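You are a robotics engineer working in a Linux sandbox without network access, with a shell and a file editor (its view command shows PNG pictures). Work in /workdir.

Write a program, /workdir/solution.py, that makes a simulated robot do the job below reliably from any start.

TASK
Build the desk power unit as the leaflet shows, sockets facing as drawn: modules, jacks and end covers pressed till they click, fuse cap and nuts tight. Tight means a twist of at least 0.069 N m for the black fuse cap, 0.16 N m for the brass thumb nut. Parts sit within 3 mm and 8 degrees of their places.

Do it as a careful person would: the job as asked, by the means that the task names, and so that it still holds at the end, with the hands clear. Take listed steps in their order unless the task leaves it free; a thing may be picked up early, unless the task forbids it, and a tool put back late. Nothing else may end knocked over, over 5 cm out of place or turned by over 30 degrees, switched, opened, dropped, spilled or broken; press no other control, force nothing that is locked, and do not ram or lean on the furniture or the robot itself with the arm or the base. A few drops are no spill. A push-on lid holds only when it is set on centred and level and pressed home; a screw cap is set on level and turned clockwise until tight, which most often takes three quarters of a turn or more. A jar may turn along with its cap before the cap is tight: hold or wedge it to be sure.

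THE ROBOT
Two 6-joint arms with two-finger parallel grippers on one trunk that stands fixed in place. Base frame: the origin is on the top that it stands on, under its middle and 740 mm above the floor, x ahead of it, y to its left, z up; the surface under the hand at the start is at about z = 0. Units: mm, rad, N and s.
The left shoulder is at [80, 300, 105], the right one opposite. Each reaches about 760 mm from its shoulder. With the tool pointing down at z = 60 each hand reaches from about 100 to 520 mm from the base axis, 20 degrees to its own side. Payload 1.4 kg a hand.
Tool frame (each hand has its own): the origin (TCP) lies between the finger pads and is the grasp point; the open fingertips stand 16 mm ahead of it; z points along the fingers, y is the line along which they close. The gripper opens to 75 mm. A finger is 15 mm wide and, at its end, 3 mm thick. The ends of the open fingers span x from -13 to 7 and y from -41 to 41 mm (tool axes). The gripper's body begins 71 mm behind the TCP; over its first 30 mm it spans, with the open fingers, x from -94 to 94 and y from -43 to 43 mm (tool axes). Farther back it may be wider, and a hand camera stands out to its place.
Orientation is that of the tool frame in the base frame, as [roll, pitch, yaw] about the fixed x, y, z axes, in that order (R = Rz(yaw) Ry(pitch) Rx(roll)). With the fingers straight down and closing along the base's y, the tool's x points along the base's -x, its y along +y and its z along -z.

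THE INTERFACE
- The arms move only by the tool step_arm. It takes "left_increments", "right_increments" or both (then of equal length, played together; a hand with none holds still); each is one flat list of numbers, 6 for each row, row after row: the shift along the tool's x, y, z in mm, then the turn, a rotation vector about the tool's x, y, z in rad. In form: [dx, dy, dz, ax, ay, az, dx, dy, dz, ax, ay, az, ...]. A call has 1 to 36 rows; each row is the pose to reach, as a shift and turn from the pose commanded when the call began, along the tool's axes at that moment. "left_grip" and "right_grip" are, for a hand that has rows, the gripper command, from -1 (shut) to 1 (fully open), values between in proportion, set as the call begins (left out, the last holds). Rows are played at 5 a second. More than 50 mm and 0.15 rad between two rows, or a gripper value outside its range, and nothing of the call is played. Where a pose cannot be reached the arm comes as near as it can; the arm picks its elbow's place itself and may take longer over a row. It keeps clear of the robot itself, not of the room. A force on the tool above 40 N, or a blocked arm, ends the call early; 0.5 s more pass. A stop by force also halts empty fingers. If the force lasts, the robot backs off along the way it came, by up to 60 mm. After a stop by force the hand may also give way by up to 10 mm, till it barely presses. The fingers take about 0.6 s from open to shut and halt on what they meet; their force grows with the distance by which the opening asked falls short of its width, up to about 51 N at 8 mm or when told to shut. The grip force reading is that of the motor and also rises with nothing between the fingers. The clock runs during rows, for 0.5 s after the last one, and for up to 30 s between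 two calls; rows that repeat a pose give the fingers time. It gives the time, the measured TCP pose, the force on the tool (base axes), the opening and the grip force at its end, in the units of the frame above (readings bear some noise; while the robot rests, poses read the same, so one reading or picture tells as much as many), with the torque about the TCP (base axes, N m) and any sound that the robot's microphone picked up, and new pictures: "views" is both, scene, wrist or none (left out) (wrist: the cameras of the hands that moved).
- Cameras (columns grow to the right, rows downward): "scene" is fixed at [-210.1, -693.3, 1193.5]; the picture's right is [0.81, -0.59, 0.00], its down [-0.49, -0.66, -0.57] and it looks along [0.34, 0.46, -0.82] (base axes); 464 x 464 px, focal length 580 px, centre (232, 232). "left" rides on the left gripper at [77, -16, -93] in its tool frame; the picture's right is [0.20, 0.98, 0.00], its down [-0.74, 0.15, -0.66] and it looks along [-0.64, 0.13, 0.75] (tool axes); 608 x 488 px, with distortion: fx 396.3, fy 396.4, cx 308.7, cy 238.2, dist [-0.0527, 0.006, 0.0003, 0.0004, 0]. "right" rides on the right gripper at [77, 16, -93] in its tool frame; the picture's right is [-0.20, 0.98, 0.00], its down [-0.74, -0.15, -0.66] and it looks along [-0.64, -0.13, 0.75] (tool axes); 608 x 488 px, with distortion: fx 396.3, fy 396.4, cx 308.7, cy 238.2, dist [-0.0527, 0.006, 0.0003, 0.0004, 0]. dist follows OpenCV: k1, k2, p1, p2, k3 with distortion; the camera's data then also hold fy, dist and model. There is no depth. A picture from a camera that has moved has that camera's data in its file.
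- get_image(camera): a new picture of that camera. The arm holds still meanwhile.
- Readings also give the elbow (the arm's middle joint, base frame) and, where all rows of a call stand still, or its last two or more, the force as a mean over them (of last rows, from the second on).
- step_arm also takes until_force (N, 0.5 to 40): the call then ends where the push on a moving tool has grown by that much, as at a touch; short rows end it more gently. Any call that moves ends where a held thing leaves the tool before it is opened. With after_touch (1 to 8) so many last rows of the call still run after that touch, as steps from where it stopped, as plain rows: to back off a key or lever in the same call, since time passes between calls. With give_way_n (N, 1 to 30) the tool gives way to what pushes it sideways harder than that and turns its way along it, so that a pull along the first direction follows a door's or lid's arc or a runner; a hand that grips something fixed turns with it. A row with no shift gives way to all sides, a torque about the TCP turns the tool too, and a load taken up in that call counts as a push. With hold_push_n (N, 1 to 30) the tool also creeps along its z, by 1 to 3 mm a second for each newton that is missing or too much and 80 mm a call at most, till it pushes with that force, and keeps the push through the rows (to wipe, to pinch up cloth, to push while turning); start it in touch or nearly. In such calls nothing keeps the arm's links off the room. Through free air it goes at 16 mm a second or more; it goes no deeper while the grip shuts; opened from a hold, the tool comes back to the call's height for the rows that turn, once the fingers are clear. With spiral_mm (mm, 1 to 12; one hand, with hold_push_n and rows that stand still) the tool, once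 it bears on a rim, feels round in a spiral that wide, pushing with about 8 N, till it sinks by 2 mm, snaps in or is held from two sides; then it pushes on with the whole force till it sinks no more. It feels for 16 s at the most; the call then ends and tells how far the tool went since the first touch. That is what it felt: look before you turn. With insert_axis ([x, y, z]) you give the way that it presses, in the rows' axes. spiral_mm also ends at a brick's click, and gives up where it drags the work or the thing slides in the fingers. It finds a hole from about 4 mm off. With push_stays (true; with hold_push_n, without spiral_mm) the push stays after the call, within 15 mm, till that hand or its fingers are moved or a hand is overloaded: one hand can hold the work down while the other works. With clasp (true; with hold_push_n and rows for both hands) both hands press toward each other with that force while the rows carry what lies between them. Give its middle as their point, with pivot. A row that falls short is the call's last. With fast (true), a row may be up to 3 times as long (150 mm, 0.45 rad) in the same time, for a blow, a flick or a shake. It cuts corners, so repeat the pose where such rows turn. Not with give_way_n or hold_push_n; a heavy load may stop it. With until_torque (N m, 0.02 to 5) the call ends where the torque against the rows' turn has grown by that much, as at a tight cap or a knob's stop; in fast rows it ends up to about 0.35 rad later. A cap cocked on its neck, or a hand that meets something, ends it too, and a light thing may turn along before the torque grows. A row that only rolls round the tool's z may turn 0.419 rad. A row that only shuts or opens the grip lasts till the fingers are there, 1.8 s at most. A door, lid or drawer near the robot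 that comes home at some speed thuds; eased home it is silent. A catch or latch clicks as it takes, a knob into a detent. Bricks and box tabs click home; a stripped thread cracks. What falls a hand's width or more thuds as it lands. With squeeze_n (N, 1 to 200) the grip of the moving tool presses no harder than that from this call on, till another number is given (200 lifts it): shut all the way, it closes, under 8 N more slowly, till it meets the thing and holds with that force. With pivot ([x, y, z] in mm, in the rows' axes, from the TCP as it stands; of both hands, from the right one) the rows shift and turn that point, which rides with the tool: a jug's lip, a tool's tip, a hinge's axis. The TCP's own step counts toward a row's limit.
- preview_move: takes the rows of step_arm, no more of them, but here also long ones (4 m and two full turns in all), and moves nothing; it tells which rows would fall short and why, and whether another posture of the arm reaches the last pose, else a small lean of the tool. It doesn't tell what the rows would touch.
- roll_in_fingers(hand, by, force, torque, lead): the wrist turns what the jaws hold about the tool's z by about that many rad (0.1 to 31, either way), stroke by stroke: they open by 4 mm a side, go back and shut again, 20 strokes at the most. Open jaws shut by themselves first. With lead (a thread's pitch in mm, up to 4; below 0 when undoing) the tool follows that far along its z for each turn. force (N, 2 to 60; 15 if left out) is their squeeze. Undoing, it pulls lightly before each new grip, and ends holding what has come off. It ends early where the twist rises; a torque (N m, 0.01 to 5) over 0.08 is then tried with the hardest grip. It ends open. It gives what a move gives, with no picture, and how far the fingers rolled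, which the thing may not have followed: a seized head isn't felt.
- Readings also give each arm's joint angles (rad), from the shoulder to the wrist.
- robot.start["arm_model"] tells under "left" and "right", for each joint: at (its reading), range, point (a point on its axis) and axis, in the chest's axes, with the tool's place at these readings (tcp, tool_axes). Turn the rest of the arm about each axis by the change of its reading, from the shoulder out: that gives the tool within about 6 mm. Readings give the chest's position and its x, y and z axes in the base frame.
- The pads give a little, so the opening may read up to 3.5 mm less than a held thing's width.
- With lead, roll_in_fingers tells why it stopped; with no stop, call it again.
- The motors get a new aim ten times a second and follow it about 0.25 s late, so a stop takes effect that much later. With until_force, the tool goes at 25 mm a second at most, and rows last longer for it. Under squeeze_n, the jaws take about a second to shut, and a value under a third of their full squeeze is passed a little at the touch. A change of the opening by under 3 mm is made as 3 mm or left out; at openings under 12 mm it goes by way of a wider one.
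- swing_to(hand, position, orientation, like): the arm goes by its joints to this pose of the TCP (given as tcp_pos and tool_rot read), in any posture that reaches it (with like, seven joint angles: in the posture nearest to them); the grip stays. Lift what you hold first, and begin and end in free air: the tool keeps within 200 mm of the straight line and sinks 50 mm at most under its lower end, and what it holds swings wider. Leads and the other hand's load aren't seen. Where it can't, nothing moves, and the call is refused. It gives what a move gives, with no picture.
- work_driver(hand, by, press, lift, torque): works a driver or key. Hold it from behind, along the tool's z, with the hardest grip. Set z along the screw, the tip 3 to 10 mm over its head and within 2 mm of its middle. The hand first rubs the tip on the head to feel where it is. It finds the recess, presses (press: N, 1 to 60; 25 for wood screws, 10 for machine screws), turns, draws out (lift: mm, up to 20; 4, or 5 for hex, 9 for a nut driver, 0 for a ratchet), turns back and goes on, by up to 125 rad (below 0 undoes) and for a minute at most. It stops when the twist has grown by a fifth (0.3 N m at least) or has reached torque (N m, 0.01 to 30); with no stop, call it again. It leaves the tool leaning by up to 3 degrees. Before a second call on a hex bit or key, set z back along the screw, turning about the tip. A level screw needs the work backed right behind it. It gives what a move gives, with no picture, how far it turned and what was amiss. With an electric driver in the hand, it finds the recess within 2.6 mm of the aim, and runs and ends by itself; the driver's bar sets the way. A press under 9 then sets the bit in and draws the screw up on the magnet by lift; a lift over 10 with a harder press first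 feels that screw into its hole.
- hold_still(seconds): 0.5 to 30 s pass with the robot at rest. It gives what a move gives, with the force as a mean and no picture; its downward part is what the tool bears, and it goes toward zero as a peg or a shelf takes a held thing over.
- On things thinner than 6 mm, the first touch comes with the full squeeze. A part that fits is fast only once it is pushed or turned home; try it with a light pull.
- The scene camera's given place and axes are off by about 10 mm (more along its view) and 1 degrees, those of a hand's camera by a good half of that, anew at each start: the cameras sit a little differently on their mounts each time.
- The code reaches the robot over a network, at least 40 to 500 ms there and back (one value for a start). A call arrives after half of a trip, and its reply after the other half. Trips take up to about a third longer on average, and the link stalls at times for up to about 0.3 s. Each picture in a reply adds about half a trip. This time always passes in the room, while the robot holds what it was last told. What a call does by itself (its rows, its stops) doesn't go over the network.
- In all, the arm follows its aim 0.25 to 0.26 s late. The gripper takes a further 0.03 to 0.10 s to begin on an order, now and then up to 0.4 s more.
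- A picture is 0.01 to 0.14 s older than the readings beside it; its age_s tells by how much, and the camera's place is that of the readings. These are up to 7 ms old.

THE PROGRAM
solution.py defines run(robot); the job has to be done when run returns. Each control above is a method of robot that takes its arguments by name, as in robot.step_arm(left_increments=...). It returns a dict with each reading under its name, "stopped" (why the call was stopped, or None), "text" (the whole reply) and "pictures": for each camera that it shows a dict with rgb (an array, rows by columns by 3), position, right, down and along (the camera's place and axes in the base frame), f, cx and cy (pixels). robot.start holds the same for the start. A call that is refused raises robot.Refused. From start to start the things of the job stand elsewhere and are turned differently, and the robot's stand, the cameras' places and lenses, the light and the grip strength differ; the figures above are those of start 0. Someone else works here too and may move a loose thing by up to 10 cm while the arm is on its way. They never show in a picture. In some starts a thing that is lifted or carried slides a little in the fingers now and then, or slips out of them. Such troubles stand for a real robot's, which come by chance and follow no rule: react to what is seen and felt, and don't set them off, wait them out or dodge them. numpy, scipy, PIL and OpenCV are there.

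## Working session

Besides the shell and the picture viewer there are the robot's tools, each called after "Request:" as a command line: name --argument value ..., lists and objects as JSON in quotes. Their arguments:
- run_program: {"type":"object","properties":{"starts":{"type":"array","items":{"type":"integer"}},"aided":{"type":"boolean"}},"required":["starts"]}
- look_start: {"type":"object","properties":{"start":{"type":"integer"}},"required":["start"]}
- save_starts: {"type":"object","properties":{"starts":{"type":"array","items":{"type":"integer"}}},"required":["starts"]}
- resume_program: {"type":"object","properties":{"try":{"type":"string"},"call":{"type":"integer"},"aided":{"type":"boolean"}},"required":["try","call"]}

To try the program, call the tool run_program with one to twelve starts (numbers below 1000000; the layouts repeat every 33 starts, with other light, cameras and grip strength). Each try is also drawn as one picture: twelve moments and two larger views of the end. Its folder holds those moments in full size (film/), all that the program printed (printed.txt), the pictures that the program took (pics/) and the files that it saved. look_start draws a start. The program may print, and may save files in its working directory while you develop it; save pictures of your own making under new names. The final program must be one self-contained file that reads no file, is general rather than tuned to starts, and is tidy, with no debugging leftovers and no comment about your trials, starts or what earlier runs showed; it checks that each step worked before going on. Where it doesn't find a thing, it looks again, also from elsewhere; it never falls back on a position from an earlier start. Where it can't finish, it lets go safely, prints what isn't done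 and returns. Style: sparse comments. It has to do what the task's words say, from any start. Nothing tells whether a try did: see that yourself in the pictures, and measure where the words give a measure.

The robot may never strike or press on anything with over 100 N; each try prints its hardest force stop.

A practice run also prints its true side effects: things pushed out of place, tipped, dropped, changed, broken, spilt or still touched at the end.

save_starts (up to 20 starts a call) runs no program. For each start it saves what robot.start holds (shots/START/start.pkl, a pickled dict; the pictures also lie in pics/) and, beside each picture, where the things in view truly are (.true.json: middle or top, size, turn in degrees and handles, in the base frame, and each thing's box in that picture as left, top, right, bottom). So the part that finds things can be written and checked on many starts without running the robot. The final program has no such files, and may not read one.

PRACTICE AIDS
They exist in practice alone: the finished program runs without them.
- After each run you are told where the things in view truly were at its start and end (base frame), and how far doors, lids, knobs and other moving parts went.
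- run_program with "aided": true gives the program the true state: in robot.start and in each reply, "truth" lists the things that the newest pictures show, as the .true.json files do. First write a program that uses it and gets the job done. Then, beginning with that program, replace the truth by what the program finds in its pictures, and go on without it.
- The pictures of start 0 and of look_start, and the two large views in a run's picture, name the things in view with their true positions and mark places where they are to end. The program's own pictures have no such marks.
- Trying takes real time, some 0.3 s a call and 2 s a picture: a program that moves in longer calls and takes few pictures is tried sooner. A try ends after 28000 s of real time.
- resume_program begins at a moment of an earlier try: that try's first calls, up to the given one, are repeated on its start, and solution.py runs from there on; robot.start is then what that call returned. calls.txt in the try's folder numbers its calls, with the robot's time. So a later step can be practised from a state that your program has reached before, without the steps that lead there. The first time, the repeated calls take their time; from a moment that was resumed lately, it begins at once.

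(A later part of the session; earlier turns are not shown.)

```bash
cd /workdir && wc -l src/*.py && cat src/10_geom.py src/20_shapes.py src/25_parts.py
```

```text
   150 src/10_geom.py
    82 src/20_shapes.py
    92 src/25_parts.py
   249 src/30_vision.py
   123 src/35_colour.py
   180 src/40_arm.py
    61 src/50_calib.py
   145 src/55_find.py
   151 src/60_world.py
   171 src/65_moves.py
   180 src/70_route.py
   216 src/75_hands.py
   218 src/80_job.py
    12 src/90_run.py
   180 src/dev.py
    45 src/x1.py
    14 src/x2.py
    10 src/x3.py
    15 src/x4.py
    74 src/x5.py
    68 src/x6.py
     7 src/x7.py
     5 src/x8.py
    84 src/xbase.py
    28 src/xbase2.py
  2560 total
"""Builds the desk power unit with two arms and their hand cameras.

The hands survey the top, and every part is found by fitting its edges to the pictures. A part is set down and
taken again until it hangs upright from a hand that reaches its place, and is then guided in by sight.
"""
import contextlib
import itertools
import re

import cv2
import numpy as np
from scipy import ndimage
from scipy.spatial import ConvexHull
from scipy.spatial.distance import cdist
from scipy.spatial.transform import Rotation

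DEG = np.pi / 180
UP = np.array([0., 0, 1])
DOWN = np.diag([-1., 1, -1])


class Failed(Exception):
    """A step did not work out."""


# ---------------------------------------------------------------- geometry

def rot(vector):
    return cv2.Rodrigues(np.array(vector, float))[0]


def rotvec(R):
    return Rotation.from_matrix(R).as_rotvec()


def pose(R=None, p=(0, 0, 0)):
    M = np.eye(4)
    if R is not None:
        M[:3, :3] = R
    M[:3, 3] = p
    return M


def shift(x=0., y=0., z=0.):
    return pose(p=(x, y, z))


def turn(x=0., y=0., z=0.):
    return pose(rot((x, y, z)))


def inv(M):
    return pose(M[:3, :3].T, -M[:3, :3].T @ M[:3, 3])


def apply(M, points):
    return np.asarray(points, float) @ M[:3, :3].T + M[:3, 3]


def from_twist(t):
    return pose(rot(t[3:]), t[:3])


def to_twist(M):
    return np.r_[M[:3, 3], rotvec(M[:3, :3])]


def adjoint(M):
    A = np.zeros((6, 6))
    A[:3, :3] = A[3:, 3:] = M[:3, :3]
    A[:3, 3:] = np.cross(M[:3, 3], M[:3, :3].T).T
    return A


def norm(v):
    return np.linalg.norm(v, axis=-1)


def unit(v):
    return v / np.maximum(norm(v), 1e-9)[..., None]


def between(A, B, share):
    return pose(A[:3, :3] @ rot(rotvec(A[:3, :3].T @ B[:3, :3]) * share), A[:3, 3] + (B[:3, 3] - A[:3, 3]) * share)


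def apart(A, B, lever=30.):
    return norm(to_twist(inv(A) @ B) * (1, 1, 1, lever, lever, lever))


def nearest(poses, M):
    return int(np.argmin([apart(other, M, 200) for other in poses]))


def disc(radius):
    return cv2.getStructuringElement(cv2.MORPH_ELLIPSE, (2 * radius + 1, 2 * radius + 1))


def grid(*axes):
    return np.stack(np.meshgrid(*axes, indexing='ij'), -1).astype(float)


# ---------------------------------------------------------------- kinematics

BASES = {'left': np.array([60., 300, 105]), 'right': np.array([60., -300, 105])}
SHOULDER, UPPER_ARM, FOREARM, WRIST, BEND = 20., 264., 252.24, 74., 0.2402
WRIST_TO_TCP = np.array([44., 0, 166.3])
LIMITS = np.array([[-2.58, -1.536, 0.44, -1.536, -1.536, -2.059], [2.58, 2.059, 3.054, 1.536, 1.536, 2.059]])


def links(side, q):
    """Frames of the six joints, then of the tool."""
    steps = (shift(*BASES[side]) @ turn(z=q[0]), shift(SHOULDER) @ turn(y=q[1]),
             shift(z=UPPER_ARM) @ turn(y=q[2] - BEND), shift(z=FOREARM) @ turn(y=q[3] + BEND - np.pi),
             shift(z=-WRIST) @ turn(x=q[4]), turn(z=q[5]), pose(DOWN, DOWN @ WRIST_TO_TCP))
    return list(itertools.accumulate(steps, np.matmul))


def forward(side, q):
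    """Tool poses for one or many sets of joint angles."""
    q = np.asarray(q, float)
    a = q.reshape(-1, 6).T
    fore, pitch = a[1] + a[2] - BEND, a[1] + a[2] + a[3] - np.pi
    r = SHOULDER + UPPER_ARM * np.sin(a[1]) + FOREARM * np.sin(fore) - WRIST * np.sin(pitch)
    z = UPPER_ARM * np.cos(a[1]) + FOREARM * np.cos(fore) - WRIST * np.cos(pitch)
    R = Rotation.from_euler('ZYX', np.c_[a[0], pitch, a[4]]) * Rotation.from_rotvec(np.outer(a[5], UP))
    M = np.tile(np.eye(4), (len(r), 1, 1))
    M[:, :3, :3] = R.as_matrix() @ DOWN
    M[:, :3, 3] = BASES[side] + np.c_[r * np.cos(a[0]), r * np.sin(a[0]), z] + M[:, :3, :3] @ WRIST_TO_TCP
    return M.reshape(q.shape[:-1] + (4, 4))


def inverse(side, M):
    """Joint angles for one or many tool poses, and how far inside their limits they lie."""
    R = M[..., :3, :3]
    w = M[..., :3, 3] - R @ WRIST_TO_TCP - BASES[side]
    R = R @ DOWN
    yaw = np.arctan2(w[..., 1], w[..., 0])
    c, s = np.cos(yaw)[..., None], np.sin(yaw)[..., None]
    out, across = c * R[..., 0, :] + s * R[..., 1, :], c * R[..., 1, :] - s * R[..., 0, :]
    pitch = np.arctan2(out[..., 2], R[..., 2, 2])
    r = norm(w[..., :2]) - SHOULDER + WRIST * np.sin(pitch)
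    z = w[..., 2] + WRIST * np.cos(pitch)
    elbow = np.arccos(np.clip((r * r + z * z - UPPER_ARM ** 2 - FOREARM ** 2) / (2 * UPPER_ARM * FOREARM), -1, 1))
    lift = np.arctan2(r, z) - np.arctan2(FOREARM * np.sin(elbow), UPPER_ARM + FOREARM * np.cos(elbow))
    q = np.stack([yaw, lift, elbow + BEND, pitch + np.pi - lift - elbow - BEND,
                  -np.arcsin(np.clip(across[..., 2], -1, 1)), np.arctan2(across[..., 0], across[..., 1])], -1)
    return q, np.minimum(q - LIMITS[0], LIMITS[1] - q).min(-1)


# ---------------------------------------------------------------- shapes

COLOURS = dict(top=(105, 130, 115), finger=(52, 52, 52), black=(38, 38, 38), hole=(18, 18, 18), slate=(58, 59, 62),
               white=(195, 195, 188), grey=(105, 107, 110), metal=(135, 136, 138), red=(165, 35, 30),
               yellow=(195, 165, 25), blue=(35, 70, 160), green=(35, 130, 50), orange=(200, 110, 30),
               purple=(110, 50, 145), brass=(140, 110, 20), wood=(165, 120, 70))
PAINTS = list(COLOURS)
PALETTE = np.array(list(COLOURS.values()), float)


def square(hx, hy, z, x=0., y=0.):
    return np.array([[x - hx, y - hy, z], [x + hx, y - hy, z], [x + hx, y + hy, z], [x - hx, y + hy, z]], float)


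def circle(r, z, x=0., y=0., n=12):
    a = np.arange(n) * 2 * np.pi / n
    r = r * (1 + (np.pi / n) ** 2 / 3)
    return np.c_[x + r * np.cos(a), y + r * np.sin(a), np.full(n, float(z))]


def box(colour, hx, hy, z0, z1, x=0., y=0., chamfer=0.):
    foot = [square(hx - chamfer, hy - chamfer, z0, x, y)] if chamfer else []
    return colour, foot + [square(hx, hy, z0 + chamfer, x, y), square(hx, hy, z1, x, y)]


def turned(colour, profile, x=0.):
    return colour, [circle(r, z, x) for r, z in profile]


def facing(polygon):
    return unit(np.cross(polygon, np.roll(polygon, -1, 0)).sum(0))


class Shape:
    """Convex solids, each a stack of rings, with flat marks for holes and labels."""

    def __init__(self, solids, marks=()):
        self.solids = [np.vstack(rings) for _, rings in solids]
        self.marks = [(PAINTS.index(colour), ring, facing(ring)) for colour, ring in marks]
        faces, paints, edges, self.starts = [], [], [], []
        for colour, rings in solids:
            first, n, last = len(faces), len(rings[0]), len(rings) - 1
            self.starts.append(first)
            faces += [rings[0][::-1], rings[-1]]
            for k, i in itertools.product(range(last + 1), range(n)):
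                j, side = (i + 1) % n, first + 2 + k * n
                edges.append((rings[k][i], rings[k][j], side - n + i if k else first,
                              side + i if k < last else first + 1, False))
                if k < last:
                    faces.append(np.array([rings[k][i], rings[k][j], rings[k + 1][j], rings[k + 1][i]]))
                    edges.append((rings[k][j], rings[k + 1][j], side + i, side + j, n > 4))
            paints += [PAINTS.index(colour)] * (len(faces) - first)
        self.normals = np.array([facing(f) for f in faces])
        self.offsets = np.array([n @ f.mean(0) for n, f in zip(self.normals, faces)])
        self.paints = np.array(paints)
        self.owner = np.searchsorted(self.starts, np.arange(len(faces)), 'right') - 1
        for _, ring, normal in self.marks:
            host = int(np.argmax(self.normals @ normal))
            edges += [(a, b, host, host, False) for a, b in zip(ring, np.roll(ring, -1, 0))]
        self.a, self.b, self.face_a, self.face_b, self.smooth = (np.array(column) for column in zip(*edges))
        self.points = np.vstack(self.solids)
        self.low, self.high = self.points.min(0), self.points.max(0)
        self.centre = (self.low + self.high) / 2
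        self.radius = norm(self.points - self.centre).max()

    def cast(self, eye, rays):
        """Distance, face normal and paint where each ray first meets the shape."""
        slope = rays @ self.normals.T
        t = (self.offsets - self.normals @ eye) / np.where(np.abs(slope) < 1e-9, 1e-9, slope)
        enter = np.where(slope < 0, t, -1e9)
        near = np.maximum.reduceat(enter, self.starts, 1)
        near[(near > np.minimum.reduceat(np.where(slope < 0, 1e9, t), self.starts, 1)) | (near < 0)] = np.inf
        solid, distance = near.argmin(1), near.min(1)
        face = np.where(self.owner == solid[:, None], enter, -2e9).argmax(1)
        paint, hit = self.paints[face], eye + rays * np.minimum(distance, 1e6)[:, None]
        for colour, ring, normal in self.marks:
            inward = np.cross(normal, np.roll(ring, -1, 0) - ring)
            inside = (hit @ inward.T > (ring * inward).sum(1)).all(1)
            paint[inside & (np.abs((hit - ring[0]) @ normal) < 0.01)] = colour
        return distance, self.normals[face], paint


# ---------------------------------------------------------------- parts

def spins(n):
    return np.array([turn(z=2 * np.pi * k / n) for k in range(n)])


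class Kind:
    """A sort of thing, drawn upright about the middle of its foot: x along the housing, y away from the robot.

    `grip` is the height above which the pads may hold it, `axes` are the lines along which they may close and
    `turns` tells how often it looks the same in one turn about z.
    """

    def __init__(self, name, solids, marks=(), count=1, grip=0., axes=(), turns=2):
        self.name, self.shape, self.count = name, Shape(solids, marks), count
        self.grip, self.axes, self.round = grip, axes, turns == ROUND
        self.twins = spins(turns)
        sides = [(1, 0, 0), (0, 1, 0), (-1, 0, 0), (0, -1, 0)][:max(4 // turns, 1)]
        self.rests = [shift(*-self.shape.centre * (1, 1, 0))] + [self.rest(down) for down in sides + [(0, 0, 1)] if axes]

    def rest(self, down):
        """The pose, centred over the origin, in which it lies on the face that looks this way."""
        centre, faces = self.shape.centre, ConvexHull(self.shape.points).equations
        normal = faces[np.argmin(faces[:, :3] @ down / (faces @ np.r_[centre, 1])), :3] * (np.abs(down) + UP > 0)
        R = Rotation.align_vectors([-UP], [unit(normal)])[0].as_matrix()
        return pose(R, np.r_[-(R @ centre)[:2], -(self.shape.points @ R[2]).min()])


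def module(name, colour, half, solids=(), marks=(), foot=None, axes=(0, 1, 2), **more):
    solids = [box(foot or colour, half - 1.33, 20.3, 0, 22.2, chamfer=1.8), box(colour, half, 22.5, 22.2, TOP), *solids]
    return Kind(name, solids, marks, grip=22., axes=axes, **more)


ROUND, TOP, BOTH = 24, 39.85, (-1, 1)
WALLS = -180 + 22.5 * np.array([0, 1, 2, 4, 6, 8, 10, 11, 15, 16])
FLOOR, RIM, PLATE, STUD_X, STUD_TOP, TONGUE_X, TONGUE_TOP = 6., 27.7, 2.9, 197.5, 53.2, 221.3, 24.1
PORTS = dict(zip(('blue', 'green', 'orange', 'purple'), 21.1 * (np.arange(4) - 1.5)))
PINS = [('hole', circle(3.7, TOP, 0, 11.2))] + [('hole', circle(2.65, TOP, s * 9.55, -7.95)) for s in BOTH]

SWITCH = module('switch module', 'black', 10.65, [box('red', 5.9, 13, TOP, 43.2)], axes=(0, 1))
HOLDER = module('fuse module', 'yellow', 10.65, [turned('black', [(6.9, TOP), (6.9, 46)])], [('hole', circle(3.6, 46))],
                axes=(0, 1))
WHITE = module('white socket', 'white', 21.9, marks=PINS, foot='grey', count=3, turns=1)
RED = module('red socket', 'red', 21.9, marks=PINS, turns=1)
CHARGER = module('charger module', 'grey', 10.65, marks=[('hole', square(6.5, 2.7, TOP, 0, s * 9.1)) for s in BOTH])
DATA = module('data module', 'black', 44.6, axes=(1, 2), turns=1,
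              marks=[mark for colour, x in PORTS.items()
                     for mark in (('hole', square(7.75, 8.8, TOP, x)), (colour, square(7.6, 4.6, TOP, x, 15.6)))])
NUMBER = module('number module', 'blue', 10.65)
JACKS = [Kind(colour + ' jack', [box(colour, 7.3, 8.35, 0, 31.1, chamfer=1.65)], [('hole', square(6.1, 4.5, 31.1))],
              axes=(0, 1, 2)) for colour in PORTS]
FUSE = Kind('fuse', [turned('metal', [(3.1, 0), (3.1, 5.5)]), turned('white', [(2.95, 5.5), (2.95, 26.2)]),
                     turned('metal', [(3.1, 26.2), (3.1, 31.7)])], axes=(1,), turns=ROUND)
CAP = Kind('fuse cap', [turned('black', [(10.2, 0), (10.2, 18.1), (8.8, 19.5)])], axes=(1,), turns=ROUND)
NUT = Kind('thumb nut', [turned('brass', [(7, 0), (7, 3.8)]), turned('brass', [(12.2, 3.8), (12.2, 13.9)])],
           [('hole', circle(3.25, 13.9))], count=2, grip=4., axes=(1,), turns=ROUND)
COVER = Kind('end cover', [box('black', 8.7, 28.9, 0, 38.9)], [('hole', square(4, 17.7, 0)[::-1])], count=2,
             axes=(0, 1, 2))
FRAME = Kind('fascia frame', [solid for s in BOTH for solid in (box('slate', 16.2, 29, 0, 16.7, s * 196.8),
                                                               box('slate', 180.6, 2.8, 0, 16.7, 0, s * 26.2))],
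             [('hole', circle(3.7, 16.7, s * STUD_X)) for s in BOTH], axes=(1,))
BLOCK = Kind('wooden block', [box('wood', 20, 20, 0, 15.4)], turns=4)
HOUSING = Kind('housing', [box('metal', 230.2, 28.9, 0, PLATE), box('metal', 178.5, 21, PLATE, FLOOR)]
               + [box('metal', 1.5, 21, FLOOR, RIM, x) for x in WALLS[1:-1]]
               + [solid for s in BOTH for solid in (
                   box('metal', 213, 3.95, PLATE, RIM, 0, s * 24.95), box('metal', 17.25, 21, PLATE, RIM, s * 195.75),
                   turned('metal', [(2.8, RIM), (2.8, STUD_TOP - 1.5), (1.6, STUD_TOP)], s * STUD_X),
                   ('metal', [square(3.6 - c, 17.3 - c, z, s * TONGUE_X)
                              for c, z in ((0, PLATE), (0, TONGUE_TOP - 2.3), (1.6, TONGUE_TOP))]))])
MODULES = [SWITCH, HOLDER, WHITE, WHITE, WHITE, RED, CHARGER, DATA, NUMBER]
LOOSE = list(dict.fromkeys(MODULES)) + JACKS + [CAP, NUT, COVER, BLOCK]


def finger(s):
    rings = []
    for z, outer in (-62, 22), (-46, 19.8), (-13, 6.5), (13.6, 2.05):
        front, back, inner = np.array([6.5, -4.3, -1.05]) + np.array([1.1, -67.8, 3.9]) * (16 - z) / 78
        rings.append(square((front - back) / 2, (outer - inner) / 2, z, (front + back) / 2, s * (outer + inner) / 2))
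    rings[3][[0, 3], 2] -= 1.65
    return Kind('finger', [('finger', rings[:3]), ('finger', rings[2:])])


FINGERS = {s: finger(s) for s in BOTH}
PALM = Shape([box('finger', 52, 70, -100, -60, x=-42)])
HAND = Shape([box('finger', 100, 62, -200, 16)])
LINKS = [Shape([box('finger', 52, 55, -105, 45, x=5)]), Shape([box('finger', 42, 52, -40, UPPER_ARM + 40)]),
         Shape([box('finger', 60, 45, -40, FOREARM + 35, x=-20)]), Shape([box('finger', 70, 45, -WRIST - 35, 35)])]
STAND = Kind('stand', [turned('finger', [(47, 0), (47, 90)]), box('finger', 30, 30, 90, 200),
                       box('finger', 120, 55, 150, 700, x=-120)]
             + [box('finger', *size, x, y) for x, y, _ in BASES.values() for size in ((37, 101, 0, 4), (38, 42, 4, 150))])
```

```bash
cd /workdir && cat src/40_arm.py src/60_world.py
```

```text
# ---------------------------------------------------------------- arms

JOINT_AXES = (2, 1, 1, 1, 0, 2)
MASSES = ((1, (0, 0, 132), 1.2), (2, (0, 0, 126), 1.), (3, (0, 0, 0), .45), (4, (0, 0, 0), .45), (5, (0, 0, -76), .7))
OFFSET_SPREAD = np.array([0.6, 0.8, 0.8, 3, 2.5, 3.5]) * DEG
SAG_SPREAD = np.array([0.08, 0.15, 0.5, 0.8]) * DEG
SLACK = np.array([0.7, 0.7, 0.7, 0.004, 0.004, 0.004])
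OPEN, TIP, SPARE = 75., 15., 6.


def hand_spheres():
    """Spheres that cover the hand: centre, radius and the side to which they move as the fingers open."""
    rows = []
    for s, z in itertools.product(BOTH, (TIP, 10, 4, -4, -13, -24, -36, -49, -62)):
        back, thick = np.interp(z, (-49, TIP), (-94, -11)), np.interp(z, (-46, -13, 16), (21, 6.5, 3))
        rows += [(x, s * y, z, 0.03 * (TIP - z), s)
                 for x in np.linspace(back, 7, int((22 - back) / 11)) for y in (0, thick + SPARE)]
    rows += [(x, y, -84, 17, 0) for x in range(-80, 1, 20) for y in range(-48, 49, 24)]
    rows += [(-88, y, -56, 8, 0) for y in range(-54, 55, 18)]
    rows += [(85, y, -103, 21, 0) for y in (-20, 0, 20)] + [(x, 0, -122, 22, 0) for x in (25, 55)]
    return np.array(rows + [(-44, 0, z, 44, 0) for z in (-125, -165)])


SPHERES = hand_spheres()


def joint_twists(frames):
    return np.array([adjoint(inv(frames[6]) @ F)[:, 3 + a] for F, a in zip(frames, JOINT_AXES)]).T


def camera_pose(picture):
    axes = np.array([picture['right'], picture['down'], picture['along']], float).T
    return pose(Rotation.from_matrix(axes).as_matrix(), picture['position'])


def paced(poses, stride=42.):
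    """Rows along a closely sampled way, easing in and out."""
    poses = np.asarray(poses)
    turns = Rotation.from_matrix(poses[:, :3, :3])
    cost = np.maximum(norm(np.diff(poses[:, :3, 3], axis=0)) / stride, (turns[:-1].inv() * turns[1:]).magnitude() / 0.14)
    clock = np.r_[0, np.cumsum(cost + 1e-9)]
    n = int(clock[-1] + 2.3)
    speed = np.minimum(np.minimum(0.5 * np.arange(1, n + 1), 0.35 * np.arange(n, 0, -1)), 1)
    speed = np.r_[speed[:n // 2], [1] * int(speed.sum() < clock[-1]), speed[n // 2:]]
    where = np.interp(np.cumsum(speed) / speed.sum() * clock[-1], clock, np.arange(len(poses)))
    index = np.minimum(where.astype(int), len(poses) - 2)
    return [between(poses[i], poses[i + 1], w - i) for i, w in zip(index, where)]


class Rig:
    """The robot's arms, its newest reply and the number of clicks that it has heard."""

    def __init__(self, robot):
        self.robot, self.reply, self.clicks = robot, robot.start, 0
        self.arms = [Arm(self, side) for side in BASES]

    def step(self, rows, gap=None, **options):
        """Plays each arm's rows, which are poses as the motors read them. Returns why it stopped early, if it did."""
        for arm, poses in rows.items():
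            options[arm.side + '_increments'] = np.concatenate([to_twist(inv(arm.command) @ M) for M in poses]).tolist()
            if gap is not None:
                options[arm.side + '_grip'] = float(np.clip(2 * gap / OPEN - 1, -1, 1))
        try:
            self.reply = self.robot.step_arm(**options)
        except self.robot.Refused as refusal:
            raise Failed(f'a move was refused: {refusal}') from None
        self.clicks += bool(re.search('heard:.*(snap|click)', self.reply['text']))
        for arm, poses in rows.items():
            arm.command = arm.read if re.search('now the measured|out of reach', self.reply['text']) else poses[-1]
        return self.reply['stopped']


class Arm:
    """One arm, and what is known of how its hand differs from the readings."""

    def __init__(self, rig, side):
        self.rig, self.side = rig, side
        self.command = self.read
        self.mount = inv(self.read) @ camera_pose(rig.reply['pictures'][side])
        self.errors, self.slack = Unknown(21), np.zeros(6)
        self.rest = pose(DOWN, BASES[side] + (200, 0, 15))
        self.held = self.hold = self.tone = self.blind = None
        self.bumps = []
        ahead = links(side, inverse(side, pose(DOWN, BASES[side] + (340, 0, 25)))[0])
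        self.base_play = np.c_[-DOWN @ joint_twists(ahead)[:3] * OFFSET_SPREAD, 2.5 * np.eye(3)]

    def reading(self, name):
        return np.array(self.rig.reply[f'{self.side}_{name}'], float)

    @property
    def read(self):
        return pose(Rotation.from_euler('xyz', self.reading('tool_rot')).as_matrix(), self.reading('tcp_pos'))

    @property
    def joints(self):
        return inverse(self.side, self.read)[0]

    @property
    def gap(self):
        return float(self.reading('finger_gap'))

    @property
    def tool(self):
        return self.truly(self.read)

    def play(self, read):
        """How the hand moves with each error: joint offsets, the foot's shift and lean, sag, and the tool's seat."""
        frames = links(self.side, inverse(self.side, read)[0])
        J, foot = joint_twists(frames), adjoint(inv(read) @ shift(*BASES[self.side]))
        load = [sum(0.00981 * mass * np.cross(UP, apply(frames[k], at) - frames[j][:3, 3]) @ frames[j][:3, JOINT_AXES[j]]
                    for k, at, mass in MASSES if k >= j) for j in range(1, 5)]
        play = np.c_[J * OFFSET_SPREAD, np.zeros((6, 3)), foot[:, 3:5] * 0.4 * DEG, J[:, 1:5] * load * SAG_SPREAD,
                     np.diag([1.5, 1.5, 2, 0.009, 0.009, 0.009])]
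        play[:, :9] += foot[:, :3] @ self.base_play
        return play

    def tools(self, q):
        """Quickly, for many joint readings: about where the tool truly is."""
        true = forward(self.side, q + self.errors.value[:6] * OFFSET_SPREAD)
        return shift(*self.base_play @ self.errors.value[:9]) @ true

    def solve(self, tools):
        """Quickly, for many true poses: the joint readings and their room to the limits."""
        q, margin = inverse(self.side, shift(*-self.base_play @ self.errors.value[:9]) @ tools)
        q = q - self.errors.value[:6] * OFFSET_SPREAD
        return q, np.minimum(margin + 0.02, np.minimum(q - LIMITS[0], LIMITS[1] - q).min(-1))

    def truly(self, read):
        rest = self.play(read)[:, 9:] @ self.errors.value[9:] + self.slack
        return self.tools(inverse(self.side, read)[0]) @ from_twist(rest)

    def aim(self, tool):
        """The reading at which the tool truly has this pose."""
        read = forward(self.side, self.solve(tool)[0])
        for _ in range(2):
            read = read @ inv(self.truly(read)) @ tool
        return read

    def raised(self, tool, height):
        """The pose that much higher, leaning outward as far as the arm's reach demands."""
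        across = unit(np.cross(tool[:3, 3] - BASES[self.side], UP))
        leans = Rotation.from_rotvec(np.outer(np.arange(0, 50, 2) * DEG, across)).as_matrix()
        tools = np.array([pose(lean @ tool[:3, :3], tool[:3, 3] + UP * max(height, 0)) for lean in leans])
        return tools[np.argmax(np.minimum(self.solve(tools)[1], 0.02))]

    def spheres(self, q, width):
        """Centres and radii of spheres over the hand and the links, for many joint readings."""
        tools = self.tools(q)
        hand = SPHERES[:, :3] @ tools[:, :3, :3].transpose(0, 2, 1) + tools[:, None, :3, 3]
        hand += SPHERES[:, 4:] * (tools[:, :3, 1] * np.reshape(width, (-1, 1)) / 2)[:, None]
        out = np.c_[np.cos(q[:, 0]), np.sin(q[:, 0]), np.zeros(len(q))][:, None]
        upper, fore, wrist, motor = (out * np.sin(a)[:, None, None] + UP * np.cos(a)[:, None, None]
                                     for a in np.cumsum([q[:, 1], q[:, 2] - BEND, q[:, 3] + BEND, 0 * q[:, 0] - np.pi / 2], 0))
        arm = (BASES[self.side] + SHOULDER * out + UPPER_ARM * upper * np.c_[[0.5, 0.75, 1, 1, 1, 1, 1, 1]]
               + FOREARM * fore * np.c_[[0, 0, 0, 0.25, 0.5, 0.75, 1, 1]])
        arm[:, -1:] += WRIST * wrist + 67 * motor
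        return np.concatenate([hand, arm], 1), np.r_[SPHERES[:, 3], [48] * 7, 44]

    def anchor(self, view, slack, learn=False):
        """Sets a view where the readings say, free to give by `slack` and, to learn, with the arm's errors."""
        carry = adjoint(inv(self.mount))
        view.place(self.truly(view.read) @ self.mount)
        if learn:
            play = carry @ self.play(view.read)
            view.place(view.pose @ inv(from_twist(play @ self.errors.value)))
            view.free(play, self.errors)
        view.free(carry * slack)

    def view(self):
        """The newest picture of this hand's camera."""
        tool = self.tool
        view = View(self.rig.reply['pictures'][self.side], tool @ self.mount)
        view.arm, view.read = self, self.read
        things = [(FINGERS[s].shape, tool @ shift(y=s * self.gap / 2)) for s in BOTH] + [(PALM, tool)]
        things += [pair for arm in self.rig.arms for pair in zip(LINKS, links(arm.side, arm.joints))]
        things += [(HAND, arm.read) for arm in self.rig.arms if arm is not self] + [(STAND.shape, np.eye(4))]
        view.hand = [(shape, inv(view.pose) @ at) for shape, at in things]
        return view


# ---------------------------------------------------------------- the top and what is on it

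ROOMY, SILL, LEAFLET_SLANT, LOST = 12., 45., 0.52, 0.35
LOOK_SLACK, UNIT_SLACK = np.array([2, 2, 2, 0.01, 0.01, 0.01]), np.array([1., 1, 0, 0, 0, 0.005])
SPOTS = grid(np.arange(-60, 720, 20), np.arange(-760, 761, 20), [0]).reshape(-1, 3)
SPOTS = SPOTS[np.min([norm((SPOTS - base)[:, :2]) for base in BASES.values()], 0) < 650]


def at_cells(image, points):
    row, column = np.moveaxis(np.clip(cells(points) + 0.5, 0, np.array(CELLS) - 1).astype(int), -1, 0)
    return image[row, column]


def sharpness(offsets):
    """How well a camera sees spots of the top that lie this way from it."""
    distance = norm(offsets)
    return np.clip((560 - distance) / 240, 0, 1) * np.clip((-offsets[..., 2] / distance - 0.45) / 0.3, 0, 1)


class World:
    """The free part of the top, the things lying on it and those that are built in."""

    def __init__(self):
        self.loose, self.built, self.stand = [], [], Body(STAND, np.eye(4))
        self.votes, self.seen = np.zeros(CELLS, np.float32), np.zeros(len(SPOTS))
        self.unit_fit = 1.
        self.chart([])

    @property
    def bodies(self):
        return self.built + self.loose

    def lying(self, kind):
        return [b for b in self.loose if b.kind is kind]

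    def short_of(self, kind):
        return kind.count - sum(b.kind is kind for b in self.bodies)

    def chart(self, views):
        """Adds views to the map. Whatever lies beyond the top's edge or hides it counts as a wall."""
        for view in views:
            labels = overhead(view, unexplained(view, self.bodies, 4), 0)
            self.votes += (labels == BARE) + 0.4 * (labels == SHADE) - 0.5 * (labels > SHADE)
        top = cv2.morphologyEx(np.uint8(self.votes > 0.3), cv2.MORPH_OPEN, disc(3))
        for points in [apply(body.pose, body.shape.points) for body in self.bodies] + STAND.shape.solids:
            fill(top, cells(points), 1)
        parts = cv2.connectedComponents(cv2.morphologyEx(top, cv2.MORPH_CLOSE, disc(18)))[1]
        whole = np.uint8(ndimage.binary_fill_holes(parts == np.argmax(np.bincount(parts.ravel(), minlength=2)[1:]) + 1))
        self.top, self.holes = cv2.erode(whole, disc(4)), cv2.morphologyEx(whole & ~top, cv2.MORPH_OPEN, disc(3))
        fill(whole, cells(square(345, 385, 0, x=85)), 1)
        row = int((130 - CORNER[0]) / CELL)
        whole[:row] |= whole[row]
        self.far = CORNER[0] + CELL * np.flatnonzero(whole.sum(1) > 20)[-1]
        self.inside = CELL * np.subtract(*(cv2.distanceTransform(m, cv2.DIST_L2, 5) for m in (whole, 1 - whole)))

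    def on_top(self, spot):
        return spot[0] > -60 and at_cells(self.top, spot)

    def note(self, view):
        self.seen += sharpness(SPOTS - view.eye) * (view.label_at(view.project(SPOTS), cv2.erode(view.labels, disc(12))) > 0)

    def doubt(self, spot):
        """Marks the surroundings of a spot as the first place to search."""
        self.seen = np.minimum(self.seen, np.interp(norm((SPOTS - spot)[:, :2]), (0, 150, 151), (-2.5, -1.5, 99)))

    def interest(self):
        """How much each spot is worth a look: little seen, next to things, unexplained or holding a doubtful thing."""
        weights = 0.2 ** self.seen * np.interp(at_cells(self.inside, SPOTS), (-120, 0), (0, 0.3))
        doubts = at_cells(cv2.dilate(self.holes, disc(15)), SPOTS) * any(self.short_of(k) > 0 for k in LOOSE)
        for body in self.loose:
            distance = norm(SPOTS - body.centre)
            weights += 0.03 ** self.seen * (distance < 130)
            doubts[distance < 45] = body.kind in LOOSE and (body.merit < 1 / 520 or self.short_of(body.kind) < 0)
        return (weights + 5 * doubts * 0.6 ** self.seen) * (self.distance(SPOTS, [self.stand], 25) >= 25)

    def distance(self, points, bodies, limit):
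        """How far each point is from the boxes round these bodies' solids."""
        distance = np.full(len(points), float(limit))
        for body in bodies:
            corners = apply(body.pose, body.shape.points)
            close = np.flatnonzero(np.abs(points[:, 1] - corners[:, 1].mean()) < body.shape.radius + limit)
            close = close[((points[close] > corners.min(0) - limit) & (points[close] < corners.max(0) + limit)).all(1)]
            local = apply(inv(body.pose), points[close])
            for solid in body.shape.solids if len(close) else ():
                beyond = np.maximum(solid.min(0) - local, local - solid.max(0))
                distance[close] = np.minimum(distance[close], norm(np.maximum(beyond, 0)) + np.minimum(beyond.max(1), 0))
        return distance

    def room(self, arm, q, width, ignore=(), parked=False):
        """For many joint readings, the arm's distance from all else. Behind it, a window frame may jut from the wall."""
        points, radii = arm.spheres(q, width)
        if arm.held and arm.held not in ignore:
            tools, shape = arm.tools(q) @ arm.hold, arm.held.shape
            load = grid(*[np.linspace(a, b, int((b - a) / 25) + 2) for a, b in zip(shape.low, shape.high)]).reshape(-1, 3)
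            points = np.concatenate([points, load @ tools[:, :3, :3].transpose(0, 2, 1) + tools[:, None, :3, 3]], 1)
            radii = np.r_[radii, np.zeros(len(load))]
        x, y, z = np.moveaxis(points, -1, 0)
        behind = np.clip(np.min([(50 - x) / 50, (np.abs(y) - 300) / 30, (z - 170) / 50], 0), 0, 1)
        inside = at_cells(self.inside, points - np.clip(z, 0, 260)[..., None] * (LEAFLET_SLANT, 0, 0)) - SILL * behind
        room = 0.6 * (np.min([inside, self.far - x, x + 55 + np.maximum(z - 220, 0) * 3], 0) - radii)
        for bodies, chosen in (([b for b in self.bodies if b not in ignore], z - radii < 70 + ROOMY),
                               ([self.stand], (x < 160) & (radii < 45))):
            distance = self.distance(points[chosen], bodies, 44 + ROOMY) - np.broadcast_to(radii, room.shape)[chosen]
            room[chosen] = np.minimum(room[chosen], distance)
        other = next(a for a in arm.rig.arms if a is not arm)
        theirs, sizes = other.spheres((other.solve(other.rest)[0] if parked else other.joints)[None], other.gap)
        own, their = ((r > 20) | (np.arange(len(r)) % 9 == 0) for r in (radii, sizes))
        gaps = cdist(points[:, own].reshape(-1, 3), theirs[0, their]) - sizes[their]
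        bumps = [0.5 + norm((q - bump) * (30, 30, 25, 15, 15, 8)) for bump in arm.bumps]
        return np.min([room.min(1), 0.3 * (gaps.min(1).reshape(len(q), -1) - radii[own] - 40).min(1), *bumps], 0)

    def move_unit(self, at):
        carry = from_twist(to_twist(at @ inv(self.built[0].home)))
        for body in self.built:
            body.place(carry @ body.home)

    def locate(self, view, reaches=(12, 6, 3)):
        """Corrects a view, and with it the hand's pose, by the known things in it."""
        bodies, drift = in_sight(view, self.bodies, 330), Unknown(6)
        view.arm.anchor(view, LOOK_SLACK)
        for body in self.built:
            body.free(adjoint(inv(body.pose) @ self.built[0].pose) * UNIT_SLACK, drift)
        for body in bodies:
            if body in self.loose:
                body.loosen(ON_TOP)
        traces = fit([(view, body) for body in bodies], self.bodies, reaches)
        view.arm.slack = view.arm.slack + LOOK_SLACK * view.terms[0][0].value
        if self.built:
            self.move_unit(self.built[0].pose)
        for node in bodies + [view]:
            node.place(node.pose)
        self.unit_fit = support([t for t in traces if t.body in self.built])

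    def revise(self, views, kinds):
        """Forgets what the last of these views shows to be gone or shows much better, and takes in what is new."""
        view, sharper = views[-1], []
        whole = [blob for blob in blobs(view, view.labels) if blob.alone > 0.85] if views[1:] else []
        for body in in_sight(view, [b for b in self.loose if b.kind is not FUSE], 450):
            gain, area = agreement(view, body, self.bodies)
            if area > 150 and gain < 0.25 * area and view.label_at(view.project(body.centre)) != HIDDEN:
                self.loose.remove(body)
            elif body.kind is not FRAME and any(
                    blob.merit > 1.4 * body.merit and np.mean(view.cast(blob.pixels, [body])[3] == 0) > 0.15 for blob in whole):
                self.loose.remove(body)
                sharper.append(body)
        self.loose += discover([view], views, self.bodies, kinds, self.on_top)
        self.loose += [b for b in sharper if not any(overlap(b, other) or overlap(other, b) for other in self.loose)]
        for body in self.lying(COVER):
            orient_cover(view, body, self.bodies)
```

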